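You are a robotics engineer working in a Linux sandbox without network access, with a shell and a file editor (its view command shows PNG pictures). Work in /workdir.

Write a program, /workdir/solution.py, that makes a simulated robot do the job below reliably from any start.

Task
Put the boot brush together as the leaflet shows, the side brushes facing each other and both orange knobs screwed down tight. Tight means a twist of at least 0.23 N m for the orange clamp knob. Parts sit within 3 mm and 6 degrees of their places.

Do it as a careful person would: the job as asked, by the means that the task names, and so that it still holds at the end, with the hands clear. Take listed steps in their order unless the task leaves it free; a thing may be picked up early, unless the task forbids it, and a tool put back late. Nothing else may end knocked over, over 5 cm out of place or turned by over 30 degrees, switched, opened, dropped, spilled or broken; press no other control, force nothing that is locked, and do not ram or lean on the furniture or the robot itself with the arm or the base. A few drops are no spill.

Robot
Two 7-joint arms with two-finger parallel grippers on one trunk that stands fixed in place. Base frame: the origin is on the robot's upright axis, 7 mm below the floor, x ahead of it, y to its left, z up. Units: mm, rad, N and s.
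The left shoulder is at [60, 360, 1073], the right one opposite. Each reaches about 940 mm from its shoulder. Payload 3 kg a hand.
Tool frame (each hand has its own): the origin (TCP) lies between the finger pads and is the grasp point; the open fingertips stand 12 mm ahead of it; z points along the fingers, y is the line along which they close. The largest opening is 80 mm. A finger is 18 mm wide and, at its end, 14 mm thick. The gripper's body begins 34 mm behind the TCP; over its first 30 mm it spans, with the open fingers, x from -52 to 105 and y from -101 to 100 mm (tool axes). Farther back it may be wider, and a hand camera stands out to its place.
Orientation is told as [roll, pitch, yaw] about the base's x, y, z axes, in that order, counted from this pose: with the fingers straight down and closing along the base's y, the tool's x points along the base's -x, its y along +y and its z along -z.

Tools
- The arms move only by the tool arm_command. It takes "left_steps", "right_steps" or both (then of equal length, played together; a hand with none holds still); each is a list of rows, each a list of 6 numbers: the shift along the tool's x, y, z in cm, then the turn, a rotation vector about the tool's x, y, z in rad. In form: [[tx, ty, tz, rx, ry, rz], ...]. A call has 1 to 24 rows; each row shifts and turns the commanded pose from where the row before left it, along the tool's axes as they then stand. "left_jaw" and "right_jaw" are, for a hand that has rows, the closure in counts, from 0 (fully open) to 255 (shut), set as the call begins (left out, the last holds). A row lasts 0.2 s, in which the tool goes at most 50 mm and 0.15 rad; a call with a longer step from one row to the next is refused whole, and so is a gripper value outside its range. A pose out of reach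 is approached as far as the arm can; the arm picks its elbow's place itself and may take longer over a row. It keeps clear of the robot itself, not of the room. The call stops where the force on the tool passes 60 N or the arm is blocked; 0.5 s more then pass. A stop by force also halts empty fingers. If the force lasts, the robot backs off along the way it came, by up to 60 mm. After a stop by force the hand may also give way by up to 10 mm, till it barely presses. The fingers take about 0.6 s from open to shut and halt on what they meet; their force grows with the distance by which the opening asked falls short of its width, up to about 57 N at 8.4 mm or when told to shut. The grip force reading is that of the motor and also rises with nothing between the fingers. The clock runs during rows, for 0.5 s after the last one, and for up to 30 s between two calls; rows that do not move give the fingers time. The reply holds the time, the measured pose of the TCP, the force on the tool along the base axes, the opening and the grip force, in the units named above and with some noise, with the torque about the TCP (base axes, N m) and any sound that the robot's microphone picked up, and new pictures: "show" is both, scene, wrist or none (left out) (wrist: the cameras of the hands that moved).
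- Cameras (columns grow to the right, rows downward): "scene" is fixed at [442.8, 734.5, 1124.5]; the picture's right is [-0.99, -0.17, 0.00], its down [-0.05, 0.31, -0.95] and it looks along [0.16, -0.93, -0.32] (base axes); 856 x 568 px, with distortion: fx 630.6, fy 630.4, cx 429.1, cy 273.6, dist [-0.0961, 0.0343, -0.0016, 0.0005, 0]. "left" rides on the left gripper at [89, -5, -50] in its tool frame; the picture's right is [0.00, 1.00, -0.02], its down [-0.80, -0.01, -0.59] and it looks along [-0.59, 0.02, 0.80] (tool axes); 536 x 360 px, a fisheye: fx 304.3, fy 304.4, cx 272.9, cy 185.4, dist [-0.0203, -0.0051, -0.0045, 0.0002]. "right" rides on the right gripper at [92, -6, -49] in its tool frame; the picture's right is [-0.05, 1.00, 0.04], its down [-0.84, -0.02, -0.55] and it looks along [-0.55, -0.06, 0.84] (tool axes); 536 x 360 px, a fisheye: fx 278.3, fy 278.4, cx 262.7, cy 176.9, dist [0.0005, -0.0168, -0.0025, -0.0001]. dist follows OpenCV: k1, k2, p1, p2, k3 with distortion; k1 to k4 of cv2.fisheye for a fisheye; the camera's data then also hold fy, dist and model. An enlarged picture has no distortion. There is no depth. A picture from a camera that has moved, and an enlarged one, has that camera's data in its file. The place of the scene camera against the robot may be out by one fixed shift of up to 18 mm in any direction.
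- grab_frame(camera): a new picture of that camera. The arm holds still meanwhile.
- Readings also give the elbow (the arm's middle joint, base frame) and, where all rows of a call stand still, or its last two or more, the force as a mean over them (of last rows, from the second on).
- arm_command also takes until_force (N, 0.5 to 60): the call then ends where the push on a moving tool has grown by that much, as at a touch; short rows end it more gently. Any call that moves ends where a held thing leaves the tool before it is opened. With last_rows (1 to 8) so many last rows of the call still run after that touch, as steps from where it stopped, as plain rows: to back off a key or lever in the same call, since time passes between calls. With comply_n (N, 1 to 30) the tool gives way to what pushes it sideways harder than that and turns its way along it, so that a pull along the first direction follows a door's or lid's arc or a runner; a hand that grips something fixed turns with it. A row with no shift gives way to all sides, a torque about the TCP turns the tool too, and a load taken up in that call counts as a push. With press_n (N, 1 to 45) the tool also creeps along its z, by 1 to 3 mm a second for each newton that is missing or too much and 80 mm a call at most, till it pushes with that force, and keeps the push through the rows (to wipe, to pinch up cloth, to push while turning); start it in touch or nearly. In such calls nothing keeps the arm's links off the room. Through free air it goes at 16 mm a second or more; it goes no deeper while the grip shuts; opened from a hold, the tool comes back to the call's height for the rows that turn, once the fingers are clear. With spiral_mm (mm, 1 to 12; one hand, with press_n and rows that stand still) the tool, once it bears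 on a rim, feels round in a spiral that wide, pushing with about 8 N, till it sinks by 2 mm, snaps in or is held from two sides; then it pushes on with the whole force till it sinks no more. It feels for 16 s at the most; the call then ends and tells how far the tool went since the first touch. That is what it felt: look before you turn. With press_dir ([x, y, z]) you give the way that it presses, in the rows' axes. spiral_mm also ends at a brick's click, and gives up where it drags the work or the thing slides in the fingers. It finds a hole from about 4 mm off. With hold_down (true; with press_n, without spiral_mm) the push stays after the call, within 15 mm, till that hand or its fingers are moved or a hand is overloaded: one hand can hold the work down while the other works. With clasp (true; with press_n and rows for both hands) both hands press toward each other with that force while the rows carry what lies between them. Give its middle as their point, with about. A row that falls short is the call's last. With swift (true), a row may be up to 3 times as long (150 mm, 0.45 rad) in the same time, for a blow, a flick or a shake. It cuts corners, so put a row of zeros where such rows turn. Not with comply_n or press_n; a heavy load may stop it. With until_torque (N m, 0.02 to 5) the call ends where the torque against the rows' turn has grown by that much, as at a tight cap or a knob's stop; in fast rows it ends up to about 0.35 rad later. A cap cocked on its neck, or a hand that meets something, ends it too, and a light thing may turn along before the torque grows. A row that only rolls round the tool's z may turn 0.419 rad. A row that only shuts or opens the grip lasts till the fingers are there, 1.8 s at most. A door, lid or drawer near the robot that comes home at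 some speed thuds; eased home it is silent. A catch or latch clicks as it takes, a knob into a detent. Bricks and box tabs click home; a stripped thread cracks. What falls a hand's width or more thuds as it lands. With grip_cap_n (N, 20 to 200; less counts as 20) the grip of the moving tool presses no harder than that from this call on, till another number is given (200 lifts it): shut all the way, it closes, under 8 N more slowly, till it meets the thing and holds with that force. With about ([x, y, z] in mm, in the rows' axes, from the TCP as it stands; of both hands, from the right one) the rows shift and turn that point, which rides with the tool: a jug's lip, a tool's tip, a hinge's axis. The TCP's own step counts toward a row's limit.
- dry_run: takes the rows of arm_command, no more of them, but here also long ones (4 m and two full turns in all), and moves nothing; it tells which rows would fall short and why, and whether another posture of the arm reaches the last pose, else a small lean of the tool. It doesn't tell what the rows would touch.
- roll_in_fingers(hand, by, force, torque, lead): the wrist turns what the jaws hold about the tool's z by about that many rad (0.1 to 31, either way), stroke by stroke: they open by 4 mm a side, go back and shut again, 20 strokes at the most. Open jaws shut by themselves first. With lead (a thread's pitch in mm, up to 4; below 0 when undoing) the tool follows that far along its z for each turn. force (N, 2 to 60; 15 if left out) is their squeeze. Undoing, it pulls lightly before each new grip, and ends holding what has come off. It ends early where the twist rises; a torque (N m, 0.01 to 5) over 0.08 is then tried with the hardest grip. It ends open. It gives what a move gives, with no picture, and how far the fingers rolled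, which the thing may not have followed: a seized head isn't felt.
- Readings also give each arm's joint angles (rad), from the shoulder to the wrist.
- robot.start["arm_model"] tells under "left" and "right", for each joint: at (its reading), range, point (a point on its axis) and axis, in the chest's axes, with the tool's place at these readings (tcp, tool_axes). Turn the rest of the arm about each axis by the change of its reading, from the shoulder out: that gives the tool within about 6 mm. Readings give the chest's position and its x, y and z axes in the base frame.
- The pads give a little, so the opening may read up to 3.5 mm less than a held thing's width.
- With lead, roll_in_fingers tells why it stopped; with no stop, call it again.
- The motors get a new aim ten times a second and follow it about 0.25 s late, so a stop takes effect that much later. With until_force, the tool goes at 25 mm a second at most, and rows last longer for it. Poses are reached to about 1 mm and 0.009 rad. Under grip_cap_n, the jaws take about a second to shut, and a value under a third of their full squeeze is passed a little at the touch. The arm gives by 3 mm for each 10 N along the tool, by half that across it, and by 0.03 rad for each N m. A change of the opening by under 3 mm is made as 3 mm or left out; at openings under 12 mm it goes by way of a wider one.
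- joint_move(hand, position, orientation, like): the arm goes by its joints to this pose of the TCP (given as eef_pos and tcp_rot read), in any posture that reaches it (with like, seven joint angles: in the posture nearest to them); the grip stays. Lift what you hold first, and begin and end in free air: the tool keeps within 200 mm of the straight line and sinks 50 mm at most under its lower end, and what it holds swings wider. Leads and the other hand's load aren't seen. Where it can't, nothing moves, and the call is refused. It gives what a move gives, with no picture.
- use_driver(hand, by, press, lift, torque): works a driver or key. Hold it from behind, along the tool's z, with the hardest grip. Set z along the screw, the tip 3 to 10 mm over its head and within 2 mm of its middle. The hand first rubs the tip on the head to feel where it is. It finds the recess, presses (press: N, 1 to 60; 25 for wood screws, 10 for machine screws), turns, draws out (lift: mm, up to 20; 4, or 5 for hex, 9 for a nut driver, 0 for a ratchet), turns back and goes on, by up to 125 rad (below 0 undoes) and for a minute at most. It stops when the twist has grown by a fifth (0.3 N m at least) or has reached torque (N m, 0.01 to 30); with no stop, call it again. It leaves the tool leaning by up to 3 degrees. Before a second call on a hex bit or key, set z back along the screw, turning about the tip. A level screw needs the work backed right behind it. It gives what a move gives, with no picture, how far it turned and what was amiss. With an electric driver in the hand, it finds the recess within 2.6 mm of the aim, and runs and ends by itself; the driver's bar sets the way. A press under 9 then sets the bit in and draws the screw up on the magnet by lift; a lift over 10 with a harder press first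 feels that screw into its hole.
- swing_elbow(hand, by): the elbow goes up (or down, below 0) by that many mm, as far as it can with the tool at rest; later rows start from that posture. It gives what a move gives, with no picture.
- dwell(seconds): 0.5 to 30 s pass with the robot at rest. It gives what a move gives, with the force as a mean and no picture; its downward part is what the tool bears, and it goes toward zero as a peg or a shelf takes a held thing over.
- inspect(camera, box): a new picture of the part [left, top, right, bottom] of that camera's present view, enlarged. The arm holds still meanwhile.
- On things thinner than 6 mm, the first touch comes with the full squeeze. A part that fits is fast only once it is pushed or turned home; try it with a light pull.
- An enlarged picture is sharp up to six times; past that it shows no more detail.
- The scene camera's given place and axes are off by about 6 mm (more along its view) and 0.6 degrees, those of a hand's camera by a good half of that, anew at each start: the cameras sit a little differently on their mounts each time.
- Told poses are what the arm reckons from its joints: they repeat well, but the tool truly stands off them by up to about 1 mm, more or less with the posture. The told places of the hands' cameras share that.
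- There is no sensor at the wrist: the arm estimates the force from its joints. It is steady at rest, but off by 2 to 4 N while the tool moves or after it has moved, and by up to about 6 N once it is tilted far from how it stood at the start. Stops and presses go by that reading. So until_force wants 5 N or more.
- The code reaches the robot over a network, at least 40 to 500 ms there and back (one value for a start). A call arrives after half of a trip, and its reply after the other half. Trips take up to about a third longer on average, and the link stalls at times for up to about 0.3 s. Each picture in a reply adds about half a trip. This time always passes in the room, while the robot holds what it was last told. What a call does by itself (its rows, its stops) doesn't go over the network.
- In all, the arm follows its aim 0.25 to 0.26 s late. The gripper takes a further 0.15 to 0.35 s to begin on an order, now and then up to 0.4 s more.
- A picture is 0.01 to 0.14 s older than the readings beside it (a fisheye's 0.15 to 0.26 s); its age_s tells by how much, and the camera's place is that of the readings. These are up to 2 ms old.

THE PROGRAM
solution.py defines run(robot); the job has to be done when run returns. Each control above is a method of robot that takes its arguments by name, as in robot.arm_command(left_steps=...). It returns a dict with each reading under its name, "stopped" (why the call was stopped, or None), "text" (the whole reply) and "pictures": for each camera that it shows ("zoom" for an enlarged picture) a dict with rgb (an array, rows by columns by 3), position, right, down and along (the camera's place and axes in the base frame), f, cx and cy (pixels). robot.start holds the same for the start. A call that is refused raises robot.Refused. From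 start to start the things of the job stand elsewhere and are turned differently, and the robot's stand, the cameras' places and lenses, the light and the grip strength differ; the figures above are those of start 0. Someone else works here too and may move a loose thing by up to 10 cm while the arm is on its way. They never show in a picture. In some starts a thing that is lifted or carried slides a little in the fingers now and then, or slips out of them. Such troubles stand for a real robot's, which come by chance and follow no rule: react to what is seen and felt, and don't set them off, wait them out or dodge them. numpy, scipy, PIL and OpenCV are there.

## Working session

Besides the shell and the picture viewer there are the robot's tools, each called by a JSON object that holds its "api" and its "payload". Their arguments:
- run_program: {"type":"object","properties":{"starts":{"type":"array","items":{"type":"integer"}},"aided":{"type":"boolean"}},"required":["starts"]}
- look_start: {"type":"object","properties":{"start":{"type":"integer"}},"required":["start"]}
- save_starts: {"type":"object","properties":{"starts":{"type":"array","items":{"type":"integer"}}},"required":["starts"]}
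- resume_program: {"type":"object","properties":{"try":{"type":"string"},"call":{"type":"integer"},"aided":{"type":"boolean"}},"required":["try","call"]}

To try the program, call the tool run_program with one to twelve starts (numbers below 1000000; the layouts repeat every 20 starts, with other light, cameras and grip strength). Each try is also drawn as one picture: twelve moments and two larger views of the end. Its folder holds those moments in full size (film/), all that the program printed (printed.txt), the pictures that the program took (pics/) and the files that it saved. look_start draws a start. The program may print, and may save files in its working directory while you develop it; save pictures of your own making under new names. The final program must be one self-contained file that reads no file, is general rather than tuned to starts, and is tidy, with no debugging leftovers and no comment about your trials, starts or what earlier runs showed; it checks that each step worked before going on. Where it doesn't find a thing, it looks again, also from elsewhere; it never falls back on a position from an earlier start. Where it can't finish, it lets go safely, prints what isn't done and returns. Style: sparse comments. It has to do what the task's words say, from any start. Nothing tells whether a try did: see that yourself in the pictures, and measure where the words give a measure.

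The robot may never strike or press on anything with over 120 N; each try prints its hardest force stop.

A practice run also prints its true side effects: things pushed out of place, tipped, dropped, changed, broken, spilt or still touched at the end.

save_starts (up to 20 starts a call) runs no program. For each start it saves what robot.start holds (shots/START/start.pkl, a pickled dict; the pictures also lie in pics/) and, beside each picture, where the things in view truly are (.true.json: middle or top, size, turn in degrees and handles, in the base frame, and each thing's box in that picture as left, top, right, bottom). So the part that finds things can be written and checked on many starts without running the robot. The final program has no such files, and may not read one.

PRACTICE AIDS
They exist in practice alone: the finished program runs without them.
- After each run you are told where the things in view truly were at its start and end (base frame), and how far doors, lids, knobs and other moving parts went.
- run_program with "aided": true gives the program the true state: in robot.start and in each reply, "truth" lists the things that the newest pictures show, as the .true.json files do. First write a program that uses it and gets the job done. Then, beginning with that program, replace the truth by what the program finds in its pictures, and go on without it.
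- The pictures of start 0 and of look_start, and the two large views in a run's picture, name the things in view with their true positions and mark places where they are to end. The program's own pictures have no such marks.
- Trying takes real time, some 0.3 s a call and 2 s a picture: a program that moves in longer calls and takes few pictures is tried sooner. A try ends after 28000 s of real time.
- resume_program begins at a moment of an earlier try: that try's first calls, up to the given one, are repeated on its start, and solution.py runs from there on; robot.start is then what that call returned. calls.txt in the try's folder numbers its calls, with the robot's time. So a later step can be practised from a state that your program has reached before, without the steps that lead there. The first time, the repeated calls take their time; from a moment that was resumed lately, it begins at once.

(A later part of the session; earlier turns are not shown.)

{"api": "run_program", "payload": {"starts": [400,401,402,403,404,405,406,407,408,409,410,411]}}

```text
start 400: the program ran to its end; ended at 1168 s after 588 calls; force stops 0; side effects: none; picture: runs/049_start400/film.png
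truly, at the start (base frame, mm): boot brush base middle [710.0, 14.0, 794.0], turned -10.0 degrees; flat tread brush middle [418.0, -134.0, 766.0], turned 88.0 degrees; black riser middle [612.0, -140.0, 768.0], turned -179.0 degrees; dark side brush middle [492.0, 99.0, 762.0], turned 97.0 degrees; flat tread brush middle [483.0, -203.0, 766.0], turned 76.0 degrees; black riser middle [747.0, -145.0, 768.0], turned -32.0 degrees; dark side brush middle [692.0, -247.0, 762.0], turned -1.0 degrees; orange clamp knob middle [497.0, 247.0, 755.0], turned -51.0 degrees; orange clamp knob middle [481.0, -33.0, 755.0], turned -58.0 degrees; silver stud middle [587.0, 364.0, 769.0], turned -84.0 degrees; red heel stud middle [582.0, 409.0, 772.0], turned -84.0 degrees; long stud block middle [580.0, 431.0, 756.0], turned -84.0 degrees; silver stud middle [578.0, 453.0, 769.0], turned -84.0 degrees
truly, at the end (base frame, mm): boot brush base middle [686.0, -12.0, 794.0], turned -12.0 degrees; flat tread brush middle [693.0, 18.0, 778.0], turned 168.0 degrees; black riser middle [598.0, 7.0, 779.0], turned -10.0 degrees; dark side brush middle [763.0, -28.0, 815.0], turned 167.0 degrees; flat tread brush middle [680.0, -42.0, 778.0], turned 168.0 degrees; black riser middle [775.0, -31.0, 779.0], turned -12.0 degrees; dark side brush middle [610.0, 4.0, 815.0], turned -12.0 degrees; orange clamp knob middle [775.0, -31.0, 838.0], turned -96.0 degrees; orange clamp knob middle [598.0, 7.0, 838.0], turned 38.0 degrees; red heel stud middle [582.0, 409.0, 772.0], turned -84.0 degrees; silver stud middle [578.0, 453.0, 769.0], turned -84.0 degrees; silver stud middle [587.0, 364.0, 769.0], turned -84.0 degrees; silver stud middle [573.0, 498.0, 769.0], turned -84.0 degrees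; long stud block middle [580.0, 431.0, 756.0], turned -84.0 degrees; short stud block middle [527.0, 614.0, 756.0], turned -112.0 degrees
Looking again: the riser is not where it was
Looking again: the riser slipped out of the fingers
Looking again: the knob slipped out of the fingers

start 401: the program ran to its end; ended at 949 s after 408 calls; force stops 0; side effects: none; picture: runs/049_start401/film.png
truly, at the start (base frame, mm): boot brush base middle [634.0, 96.0, 794.0], turned 46.0 degrees; flat tread brush middle [399.0, 194.0, 764.0], turned 156.0 degrees; black riser middle [457.0, 288.0, 766.0], turned 9.0 degrees; dark side brush middle [619.0, 366.0, 761.0], turned -130.0 degrees; flat tread brush middle [503.0, -160.0, 764.0], turned 78.0 degrees; black riser middle [428.0, -91.0, 766.0], turned 175.0 degrees; dark side brush middle [671.0, -105.0, 761.0], turned 73.0 degrees; orange clamp knob middle [431.0, 383.0, 753.0], turned -151.0 degrees; orange clamp knob middle [396.0, -204.0, 753.0], turned 162.0 degrees; boot brush leaflet middle [882.0, 110.0, 884.0], turned -86.0 degrees
truly, at the end (base frame, mm): boot brush base middle [634.0, 96.0, 794.0], turned 46.0 degrees; flat tread brush middle [611.0, 119.0, 776.0], turned 46.0 degrees; black riser middle [699.0, 164.0, 778.0], turned 46.0 degrees; dark side brush middle [691.0, 155.0, 815.0], turned -134.0 degrees; flat tread brush middle [658.0, 74.0, 776.0], turned 46.0 degrees; black riser middle [569.0, 28.0, 778.0], turned -134.0 degrees; dark side brush middle [578.0, 38.0, 815.0], turned 46.0 degrees; orange clamp knob middle [700.0, 164.0, 839.0], turned -52.0 degrees; orange clamp knob middle [569.0, 28.0, 839.0], turned 71.0 degrees; silver stud middle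 [449.0, 516.0, 767.0], turned -38.0 degrees; long stud block middle [396.0, 558.0, 754.0], turned -38.0 degrees

start 402: the program ran to its end; ended at 839 s after 414 calls; force stops 0; side effects: none; picture: runs/049_start402/film.png
truly, at the start (base frame, mm): boot brush base middle [641.0, -8.0, 790.0], turned -53.0 degrees; flat tread brush middle [470.0, 47.0, 761.0], turned 72.0 degrees; black riser middle [561.0, 278.0, 763.0], turned 149.0 degrees; dark side brush middle [476.0, -82.0, 757.0], turned -113.0 degrees; flat tread brush middle [649.0, 206.0, 761.0], turned 11.0 degrees; black riser middle [387.0, -3.0, 763.0], turned 126.0 degrees; dark side brush middle [679.0, -203.0, 757.0], turned -100.0 degrees; orange clamp knob middle [428.0, 302.0, 750.0], turned 148.0 degrees; orange clamp knob middle [562.0, -186.0, 750.0], turned 154.0 degrees; silver stud middle [434.0, 386.0, 763.0], turned -111.0 degrees; red heel stud middle [450.0, 428.0, 766.0], turned -111.0 degrees; silver stud middle [466.0, 470.0, 763.0], turned -111.0 degrees; long stud block middle [458.0, 449.0, 750.0], turned -111.0 degrees
truly, at the end (base frame, mm): boot brush base middle [644.0, -7.0, 790.0], turned -54.0 degrees; flat tread brush middle [671.0, 12.0, 773.0], turned 126.0 degrees; black riser middle [699.0, -83.0, 774.0], turned 126.0 degrees; dark side brush middle [597.0, 60.0, 812.0], turned -54.0 degrees; flat tread brush middle [618.0, -27.0, 773.0], turned -54.0 degrees; black riser middle [589.0, 70.0, 774.0], turned 126.0 degrees; dark side brush middle [692.0, -73.0, 812.0], turned 125.0 degrees; orange clamp knob middle [589.0, 70.0, 836.0], turned 103.0 degrees; orange clamp knob middle [699.0, -84.0, 836.0], turned -169.0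 degrees; red heel stud middle [450.0, 428.0, 766.0], turned -111.0 degrees; silver stud middle [466.0, 470.0, 763.0], turned -111.0 degrees; silver stud middle [434.0, 386.0, 763.0], turned -111.0 degrees; silver stud middle [481.0, 513.0, 763.0], turned -111.0 degrees; long stud block middle [458.0, 449.0, 750.0], turned -111.0 degrees; short stud block middle [361.0, 663.0, 763.0], turned -75.0 degrees

start 403: the program ran to its end; ended at 834 s after 387 calls; force stops 0; side effects: none; picture: runs/049_start403/film.png
truly, at the start (base frame, mm): boot brush base middle [612.0, -75.0, 793.0], turned -92.0 degrees; flat tread brush middle [410.0, -55.0, 764.0], turned 35.0 degrees; black riser middle [563.0, 85.0, 766.0], turned 112.0 degrees; dark side brush middle [695.0, 152.0, 761.0], turned 172.0 degrees; flat tread brush middle [469.0, -305.0, 764.0], turned -8.0 degrees; black riser middle [565.0, -262.0, 766.0], turned 6.0 degrees; dark side brush middle [633.0, -353.0, 761.0], turned 75.0 degrees; orange clamp knob middle [419.0, 147.0, 753.0], turned -14.0 degrees; orange clamp knob middle [410.0, -223.0, 753.0], turned -7.0 degrees; silver stud middle [482.0, 336.0, 767.0], turned -67.0 degrees; red heel stud middle [465.0, 377.0, 770.0], turned -67.0 degrees; long stud block middle [456.0, 398.0, 754.0], turned -67.0 degrees; silver stud middle [447.0, 418.0, 767.0], turned -67.0 degrees; boot brush leaflet middle [857.0, -66.0, 876.0], turned -89.0 degrees
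truly, at the end (base frame, mm): boot brush base middle [613.0, -75.0, 793.0], turned -92.0 degrees; flat tread brush middle [644.0, -76.0, 776.0], turned 88.0 degrees; black riser middle [609.0, -166.0, 777.0], turned 88.0 degrees; dark side brush middle [610.0, -154.0, 813.0], turned 88.0 degrees; flat tread brush middle [581.0, -74.0, 776.0], turned -92.0 degrees; black riser middle [616.0, 15.0, 777.0], turned 88.0 degrees; dark side brush middle [616.0, 3.0, 813.0], turned -92.0 degrees; orange clamp knob middle [616.0, 15.0, 836.0], turned -89.0 degrees; orange clamp knob middle [609.0, -166.0, 837.0], turned 93.0 degrees; red heel stud middle [465.0, 377.0, 770.0], turned -67.0 degrees; silver stud middle [482.0, 336.0, 767.0], turned -67.0 degrees; long stud block middle [456.0, 398.0, 754.0], turned -67.0 degrees

start 404: the program ran to its end; ended at 796 s after 397 calls; force stops 0; side effects: none; picture: runs/049_start404/film.png
truly, at the start (base frame, mm): boot brush base middle [711.0, -88.0, 781.0], turned 87.0 degrees; flat tread brush middle [701.0, 166.0, 753.0], turned -33.0 degrees; black riser middle [528.0, 183.0, 754.0], turned -125.0 degrees; dark side brush middle [507.0, 87.0, 749.0], turned -174.0 degrees; flat tread brush middle [746.0, -281.0, 753.0], turned -138.0 degrees; black riser middle [611.0, -311.0, 754.0], turned 122.0 degrees; dark side brush middle [552.0, -201.0, 749.0], turned 118.0 degrees; orange clamp knob middle [561.0, 253.0, 742.0], turned 48.0 degrees; orange clamp knob middle [470.0, -236.0, 742.0], turned -144.0 degrees; silver stud middle [632.0, 367.0, 756.0], turned -59.0 degrees
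truly, at the end (base frame, mm): boot brush base middle [712.0, -87.0, 781.0], turned 87.0 degrees; flat tread brush middle [680.0, -86.0, 764.0], turned -93.0 degrees; black riser middle [707.0, -176.0, 766.0], turned 87.0 degrees; dark side brush middle [708.0, -164.0, 801.0], turned 87.0 degrees; flat tread brush middle [743.0, -89.0, 764.0], turned -93.0 degrees; black riser middle [717.0, 2.0, 766.0], turned 88.0 degrees; dark side brush middle [716.0, -10.0, 801.0], turned -93.0 degrees; orange clamp knob middle [716.0, 2.0, 824.0], turned -107.0 degrees; orange clamp knob middle [707.0, -176.0, 824.0], turned 157.0 degrees; red heel stud middle [609.0, 406.0, 759.0], turned -59.0 degrees; long stud block middle [598.0, 425.0, 743.0], turned -59.0 degrees; silver stud middle [632.0, 367.0, 756.0], turned -59.0 degrees

start 405: the program ran to its end; ended at 852 s after 433 calls; force stops 0; side effects: none; picture: runs/049_start405/film.png
truly, at the start (base frame, mm): boot brush base middle [576.0, -19.0, 794.0], turned -86.0 degrees; flat tread brush middle [472.0, 220.0, 767.0], turned 71.0 degrees; black riser middle [453.0, 86.0, 768.0], turned -123.0 degrees; dark side brush middle [656.0, 214.0, 763.0], turned 20.0 degrees; flat tread brush middle [402.0, -39.0, 767.0], turned 37.0 degrees; black riser middle [689.0, 8.0, 768.0], turned 37.0 degrees; dark side brush middle [693.0, -190.0, 763.0], turned -177.0 degrees; orange clamp knob middle [681.0, 319.0, 756.0], turned -14.0 degrees; orange clamp knob middle [562.0, -208.0, 756.0], turned -171.0 degrees; silver stud middle [358.0, 376.0, 770.0], turned -120.0 degrees; red heel stud middle [381.0, 414.0, 773.0], turned -120.0 degrees; silver stud middle [403.0, 453.0, 770.0],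 turned -120.0 degrees; long stud block middle [392.0, 434.0, 757.0], turned -120.0 degrees; boot brush leaflet middle [856.0, 13.0, 891.0], turned -86.0 degrees; silver stud middle [426.0, 492.0, 770.0], turned -120.0 degrees
truly, at the end (base frame, mm): boot brush base middle [576.0, -18.0, 794.0], turned -86.0 degrees; flat tread brush middle [545.0, -21.0, 778.0], turned -86.0 degrees; black riser middle [570.0, 70.0, 779.0], turned -87.0 degrees; dark side brush middle [571.0, 58.0, 814.0], turned -86.0 degrees; flat tread brush middle [607.0, -16.0, 778.0], turned 94.0 degrees; black riser middle [582.0, -107.0, 779.0], turned 94.0 degrees; dark side brush middle [581.0, -94.0, 814.0], turned 94.0 degrees; orange clamp knob middle [582.0, -106.0, 837.0], turned -63.0 degrees; orange clamp knob middle [570.0, 70.0, 837.0], turned -133.0 degrees; silver stud middle [403.0, 453.0, 770.0], turned -120.0 degrees; silver stud middle [426.0, 492.0, 770.0], turned -120.0 degrees; red heel stud middle [381.0, 414.0, 773.0], turned -120.0 degrees; long stud block middle [392.0, 434.0, 757.0], turned -120.0 degrees; silver stud middle [358.0, 376.0, 770.0], turned -120.0 degrees; short stud block middle [390.0, 687.0, 757.0], turned -87.0 degrees

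start 406: the program ran to its end; ended at 1066 s after 479 calls; force stops 0; side effects: none; picture: runs/049_start406/film.png
truly, at the start (base frame, mm): boot brush base middle [743.0, -73.0, 786.0], turned -107.0 degrees; flat tread brush middle [582.0, -14.0, 758.0], turned 82.0 degrees; black riser middle [524.0, 156.0, 759.0], turned 149.0 degrees; dark side brush middle [558.0, -175.0, 754.0], turned -177.0 degrees; flat tread brush middle [734.0, 240.0, 758.0], turned -82.0 degrees; black riser middle [728.0, -262.0, 759.0], turned 9.0 degrees; dark side brush middle [839.0, -286.0, 754.0], turned 38.0 degrees; orange clamp knob middle [627.0, -206.0, 747.0], turned -94.0 degrees; orange clamp knob middle [639.0, -268.0, 747.0], turned -178.0 degrees; silver stud middle [569.0, 338.0, 761.0], turned -117.0 degrees; red heel stud middle [590.0, 378.0, 763.0], turned -117.0 degrees; long stud block middle [600.0, 398.0, 748.0], turned -117.0 degrees; silver stud middle [610.0, 418.0, 761.0], turned -117.0 degrees
truly, at the end (base frame, mm): boot brush base middle [745.0, -72.0, 786.0], turned -107.0 degrees; flat tread brush middle [715.0, -64.0, 769.0], turned 73.0 degrees; black riser middle [772.0, 15.0, 771.0], turned 73.0 degrees; dark side brush middle [768.0, 3.0, 807.0], turned -107.0 degrees; flat tread brush middle [776.0, -82.0, 769.0], turned -107.0 degrees; black riser middle [719.0, -160.0, 771.0], turned 73.0 degrees; dark side brush middle [723.0, -148.0, 807.0], turned 73.0 degrees; orange clamp knob middle [772.0, 15.0, 830.0], turned -139.0 degrees; orange clamp knob middle [719.0, -160.0, 830.0], turned -137.0 degrees; red heel stud middle [590.0, 378.0, 763.0], turned -117.0 degrees; silver stud middle [569.0, 338.0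, 761.0], turned -117.0 degrees; silver stud middle [610.0, 418.0, 761.0], turned -117.0 degrees; silver stud middle [631.0, 458.0, 761.0], turned -117.0 degrees; long stud block middle [600.0, 398.0, 748.0], turned -117.0 degrees; short stud block middle [591.0, 588.0, 748.0], turned -91.0 degrees
Looking again: the tread brush is not where it was

start 407: the program ran to its end; ended at 1013 s after 497 calls; force stops 0; side effects: none; picture: runs/049_start407/film.png
truly, at the start (base frame, mm): boot brush base middle [676.0, -72.0, 789.0], turned 81.0 degrees; flat tread brush middle [496.0, 64.0, 762.0], turned -94.0 degrees; black riser middle [419.0, 0.0, 763.0], turned 25.0 degrees; dark side brush middle [520.0, -230.0, 758.0], turned -176.0 degrees; flat tread brush middle [657.0, 178.0, 762.0], turned 88.0 degrees; black riser middle [462.0, -104.0, 763.0], turned -64.0 degrees; dark side brush middle [428.0, -271.0, 758.0], turned 153.0 degrees; orange clamp knob middle [544.0, 193.0, 751.0], turned -165.0 degrees; orange clamp knob middle [646.0, -224.0, 751.0], turned 167.0 degrees; silver stud middle [509.0, 243.0, 765.0], turned -51.0 degrees; red heel stud middle [480.0, 278.0, 768.0], turned -51.0 degrees; silver stud middle [452.0, 312.0, 765.0], turned -51.0 degrees; long stud block middle [466.0, 295.0, 752.0], turned -51.0 degrees; silver stud middle [424.0, 347.0, 765.0], turned -51.0 degrees
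truly, at the end (base frame, mm): boot brush base middle [676.0, -73.0, 789.0], turned 81.0 degrees; flat tread brush middle [706.0, -77.0, 773.0], turned -99.0 degrees; black riser middle [662.0, -160.0, 774.0], turned -101.0 degrees; dark side brush middle [664.0, -148.0, 809.0], turned 81.0 degrees; flat tread brush middle [645.0, -68.0, 773.0], turned 81.0 degrees; black riser middle [689.0, 14.0, 774.0], turned -99.0 degrees; dark side brush middle [688.0, 3.0, 809.0], turned -99.0 degrees; orange clamp knob middle [690.0, 14.0, 832.0], turned -134.0 degrees; orange clamp knob middle [662.0, -160.0, 832.0], turned -93.0 degrees; silver stud middle [424.0, 347.0, 765.0], turned -51.0 degrees; silver stud middle [452.0, 312.0, 765.0], turned -51.0 degrees; red heel stud middle [480.0, 278.0, 768.0], turned -51.0 degrees; long stud block middle [466.0, 295.0, 752.0], turned -51.0 degrees; silver stud middle [509.0, 243.0, 765.0], turned -51.0 degrees; short stud block middle [445.0, 595.0, 765.0], turned -107.0 degrees
Looking again: the riser slipped out of the fingers

start 408: the program ran to its end; ended at 900 s after 449 calls; force stops 0; side effects: none; picture: runs/049_start408/film.png
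truly, at the start (base frame, mm): boot brush base middle [655.0, -3.0, 793.0], turned -88.0 degrees; flat tread brush middle [575.0, 203.0, 764.0], turned 63.0 degrees; black riser middle [450.0, 132.0, 765.0], turned -165.0 degrees; dark side brush middle [729.0, 304.0, 760.0], turned 55.0 degrees; flat tread brush middle [509.0, -247.0, 764.0], turned -118.0 degrees; black riser middle [651.0, -221.0, 765.0], turned 2.0 degrees; dark side brush middle [479.0, 2.0, 760.0], turned -89.0 degrees; orange clamp knob middle [621.0, 300.0, 752.0], turned 79.0 degrees; orange clamp knob middle [439.0, -160.0, 752.0], turned -80.0 degrees; silver stud middle [521.0, 348.0, 766.0], turned -75.0 degrees; red heel stud middle [510.0, 391.0, 769.0], turned -75.0 degrees; long stud block middle [504.0, 413.0, 753.0], turned -75.0 degrees; silver stud middle [498.0, 435.0, 766.0], turned -75.0 degrees; silver stud middle [486.0, 478.0, 766.0], turned -75.0 degrees; boot brush leaflet middle [893.0, -36.0, 877.0], turned -96.0 degrees
truly, at the end (base frame, mm): boot brush base middle [658.0, -2.0, 793.0], turned -89.0 degrees; flat tread brush middle [691.0, -2.0, 776.0], turned -88.0 degrees; black riser middle [661.0, -97.0, 777.0], turned 93.0 degrees; dark side brush middle [660.0, -84.0, 814.0], turned 91.0 degrees; flat tread brush middle [626.0, -3.0, 776.0], turned -88.0 degrees; black riser middle [655.0, 92.0, 777.0], turned 93.0 degrees; dark side brush middle [656.0, 79.0, 814.0], turned -89.0 degrees; orange clamp knob middle [656.0, 92.0, 839.0], turned -161.0 degrees; orange clamp knob middle [660.0, -97.0, 839.0], turned 156.0 degrees; red heel stud middle [510.0, 391.0, 769.0], turned -75.0 degrees; silver stud middle [521.0, 348.0, 766.0], turned -75.0 degrees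; long stud block middle [504.0, 413.0, 753.0], turned -75.0 degrees
truly, parts that move: light switch rocker turns from -7 (shut) to 7 (open) degrees: 7 at the start, 7 to 7 on the way, 7 at the end
Looking again: the riser is not where it was

start 409: the program ran to its end; ended at 822 s after 396 calls; force stops 0; side effects: none; picture: runs/049_start409/film.png
truly, at the start (base frame, mm): boot brush base middle [680.0, 35.0, 788.0], turned -133.0 degrees; flat tread brush middle [740.0, -209.0, 760.0], turned 18.0 degrees; black riser middle [479.0, 163.0, 762.0], turned 17.0 degrees; dark side brush middle [494.0, -72.0, 756.0], turned -24.0 degrees; flat tread brush middle [717.0, 228.0, 760.0], turned -31.0 degrees; black riser middle [536.0, -240.0, 762.0], turned 58.0 degrees; dark side brush middle [588.0, 349.0, 756.0], turned 116.0 degrees; orange clamp knob middle [403.0, -40.0, 749.0], turned -21.0 degrees; orange clamp knob middle [410.0, -142.0, 749.0], turned 68.0 degrees; silver stud middle [413.0, 456.0, 763.0], turned -139.0 degrees; red heel stud middle [447.0, 486.0, 766.0], turned -139.0 degrees; silver stud middle [481.0, 515.0, 763.0], turned -139.0 degrees; long stud block middle [464.0, 501.0, 750.0], turned -139.0 degrees; silver stud middle [515.0, 545.0, 763.0], turned -139.0 degrees; boot brush leaflet middle [923.0, 106.0, 876.0], turned -92.0 degrees
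truly, at the end (base frame, mm): boot brush base middle [681.0, 36.0, 788.0], turned -133.0 degrees; flat tread brush middle [657.0, 58.0, 772.0], turned -133.0 degrees; black riser middle [743.0, 102.0, 773.0], turned 46.0 degrees; dark side brush middle [627.0, -22.0, 809.0], turned 47.0 degrees; flat tread brush middle [704.0, 14.0, 772.0], turned -133.0 degrees; black riser middle [620.0, -31.0, 773.0], turned 47.0 degrees; dark side brush middle [734.0, 94.0, 809.0], turned -133.0 degrees; orange clamp knob middle [743.0, 103.0, 832.0], turned -146.0 degrees; orange clamp knob middle [619.0, -31.0, 832.0], turned 78.0 degrees; red heel stud middle [447.0, 486.0, 766.0], turned -139.0 degrees; silver stud middle [413.0, 456.0, 763.0], turned -139.0 degrees; silver stud middle [481.0, 515.0, 763.0], turned -139.0 degrees; silver stud middle [515.0, 545.0, 763.0], turned -139.0 degrees; long stud block middle [464.0, 501.0, 750.0], turned -139.0 degrees; short stud block middle [477.0, 702.0, 750.0], turned -101.0 degrees

start 410: the program ran to its end; ended at 800 s after 403 calls; force stops 0; side effects: none; picture: runs/049_start410/film.png
truly, at the start (base frame, mm): boot brush base middle [607.0, 10.0, 785.0], turned 10.0 degrees; flat tread brush middle [547.0, -169.0, 755.0], turned 164.0 degrees; black riser middle [580.0, 324.0, 757.0], turned -147.0 degrees; dark side brush middle [664.0, 162.0, 751.0], turned 106.0 degrees; flat tread brush middle [510.0, 238.0, 755.0], turned 87.0 degrees; black riser middle [434.0, -162.0, 757.0], turned 84.0 degrees; dark side brush middle [410.0, -60.0, 751.0], turned -59.0 degrees; orange clamp knob middle [396.0, 251.0, 744.0], turned -118.0 degrees; orange clamp knob middle [365.0, -153.0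, 744.0], turned -113.0 degrees; red heel stud middle [446.0, 470.0, 760.0], turned -134.0 degrees; silver stud middle [415.0, 437.0, 758.0], turned -134.0 degrees; boot brush leaflet middle [851.0, -4.0, 869.0], turned -94.0 degrees; silver stud middle [477.0, 502.0, 758.0], turned -134.0 degrees; long stud block middle [462.0, 486.0, 745.0], turned -134.0 degrees; silver stud middle [508.0, 535.0, 758.0], turned -134.0 degrees
truly, at the end (base frame, mm): boot brush base middle [616.0, 12.0, 785.0], turned 11.0 degrees; flat tread brush middle [610.0, 45.0, 767.0], turned 11.0 degrees; black riser middle [708.0, 31.0, 769.0], turned -170.0 degrees; dark side brush middle [695.0, 28.0, 806.0], turned -169.0 degrees; flat tread brush middle [622.0, -20.0, 767.0], turned 11.0 degrees; black riser middle [523.0, -6.0, 769.0], turned -169.0 degrees; dark side brush middle [536.0, -3.0, 806.0], turned 10.0 degrees; orange clamp knob middle [523.0, -6.0, 830.0], turned 59.0 degrees; orange clamp knob middle [708.0, 30.0, 830.0], turned -116.0 degrees; long stud block middle [462.0, 486.0, 745.0], turned -134.0 degrees

start 411: the program ran to its end; ended at 782 s after 388 calls; force stops 0; side effects: none; picture: runs/049_start411/film.png
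truly, at the start (base frame, mm): boot brush base middle [619.0, 22.0, 791.0], turned 160.0 degrees; flat tread brush middle [655.0, -190.0, 762.0], turned 9.0 degrees; black riser middle [505.0, 170.0, 763.0], turned 94.0 degrees; dark side brush middle [369.0, 140.0, 758.0], turned -179.0 degrees; flat tread brush middle [690.0, 238.0, 762.0], turned 78.0 degrees; black riser middle [433.0, -29.0, 763.0], turned -47.0 degrees; dark side brush middle [375.0, 313.0, 758.0], turned 9.0 degrees; orange clamp knob middle [576.0, 188.0, 751.0], turned -26.0 degrees; orange clamp knob middle [462.0, -190.0, 751.0], turned 53.0 degrees; silver stud middle [454.0, 387.0, 764.0], turned -67.0 degrees; red heel stud middle [436.0, 429.0, 767.0], turned -67.0 degrees; silver stud middle [419.0, 470.0, 764.0], turned -67.0 degrees; long stud block middle [427.0, 450.0, 751.0], turned -67.0 degrees; silver stud middle [401.0, 512.0, 764.0], turned -67.0 degrees
truly, at the end (base frame, mm): boot brush base middle [619.0, 22.0, 791.0], turned 161.0 degrees; flat tread brush middle [608.0, -9.0, 774.0], turned 161.0 degrees; black riser middle [529.0, 53.0, 775.0], turned 162.0 degrees; dark side brush middle [696.0, -5.0, 813.0], turned 161.0 degrees; flat tread brush middle [630.0, 54.0, 774.0], turned 161.0 degrees; black riser middle [708.0, -9.0, 775.0], turned -20.0 degrees; dark side brush middle [542.0, 49.0, 813.0], turned -20.0 degrees; orange clamp knob middle [708.0, -9.0, 837.0], turned -87.0 degrees; orange clamp knob middle [530.0, 54.0, 837.0], turned 91.0 degrees; red heel stud middle [436.0, 429.0, 767.0], turned -67.0 degrees; silver stud middle [454.0, 387.0, 764.0], turned -67.0 degrees; silver stud middle [419.0, 470.0, 764.0], turned -67.0 degrees; long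 stud block middle [427.0, 450.0, 751.0], turned -67.0 degrees; silver stud middle [401.0, 512.0, 764.0], turned -67.0 degrees
truly, parts that move: light switch rocker turns from -7 (shut) to 7 (open) degrees: 7 at the start, 7 to 7 on the way, 7 at the end
```

```bash
cd /workdir; tail -40 runs/049_start400/calls.txt | cut -c1-200 | head -24
```

```text
549 1085.0 s arm_command
550 1087.5 s arm_command
551 1089.4 s arm_command
552 1091.0 s arm_command
553 1092.6 s arm_command
554 1093.7 s arm_command
555 1096.8 s arm_command
556 1098.5 s arm_command
557 1101.8 s arm_command
558 1104.7 s arm_command
559 1108.5 s arm_command
560 1111.0 s arm_command
561 1112.9 s arm_command
562 1114.6 s arm_command
563 1116.5 s arm_command
564 1117.6 s arm_command
565 1121.4 s arm_command
566 1123.2 s arm_command
567 1125.7 s arm_command
568 1128.2 s arm_command
569 1131.5 s arm_command
570 1135.6 s arm_command
571 1137.4 s arm_command
572 1139.1 s arm_command
```

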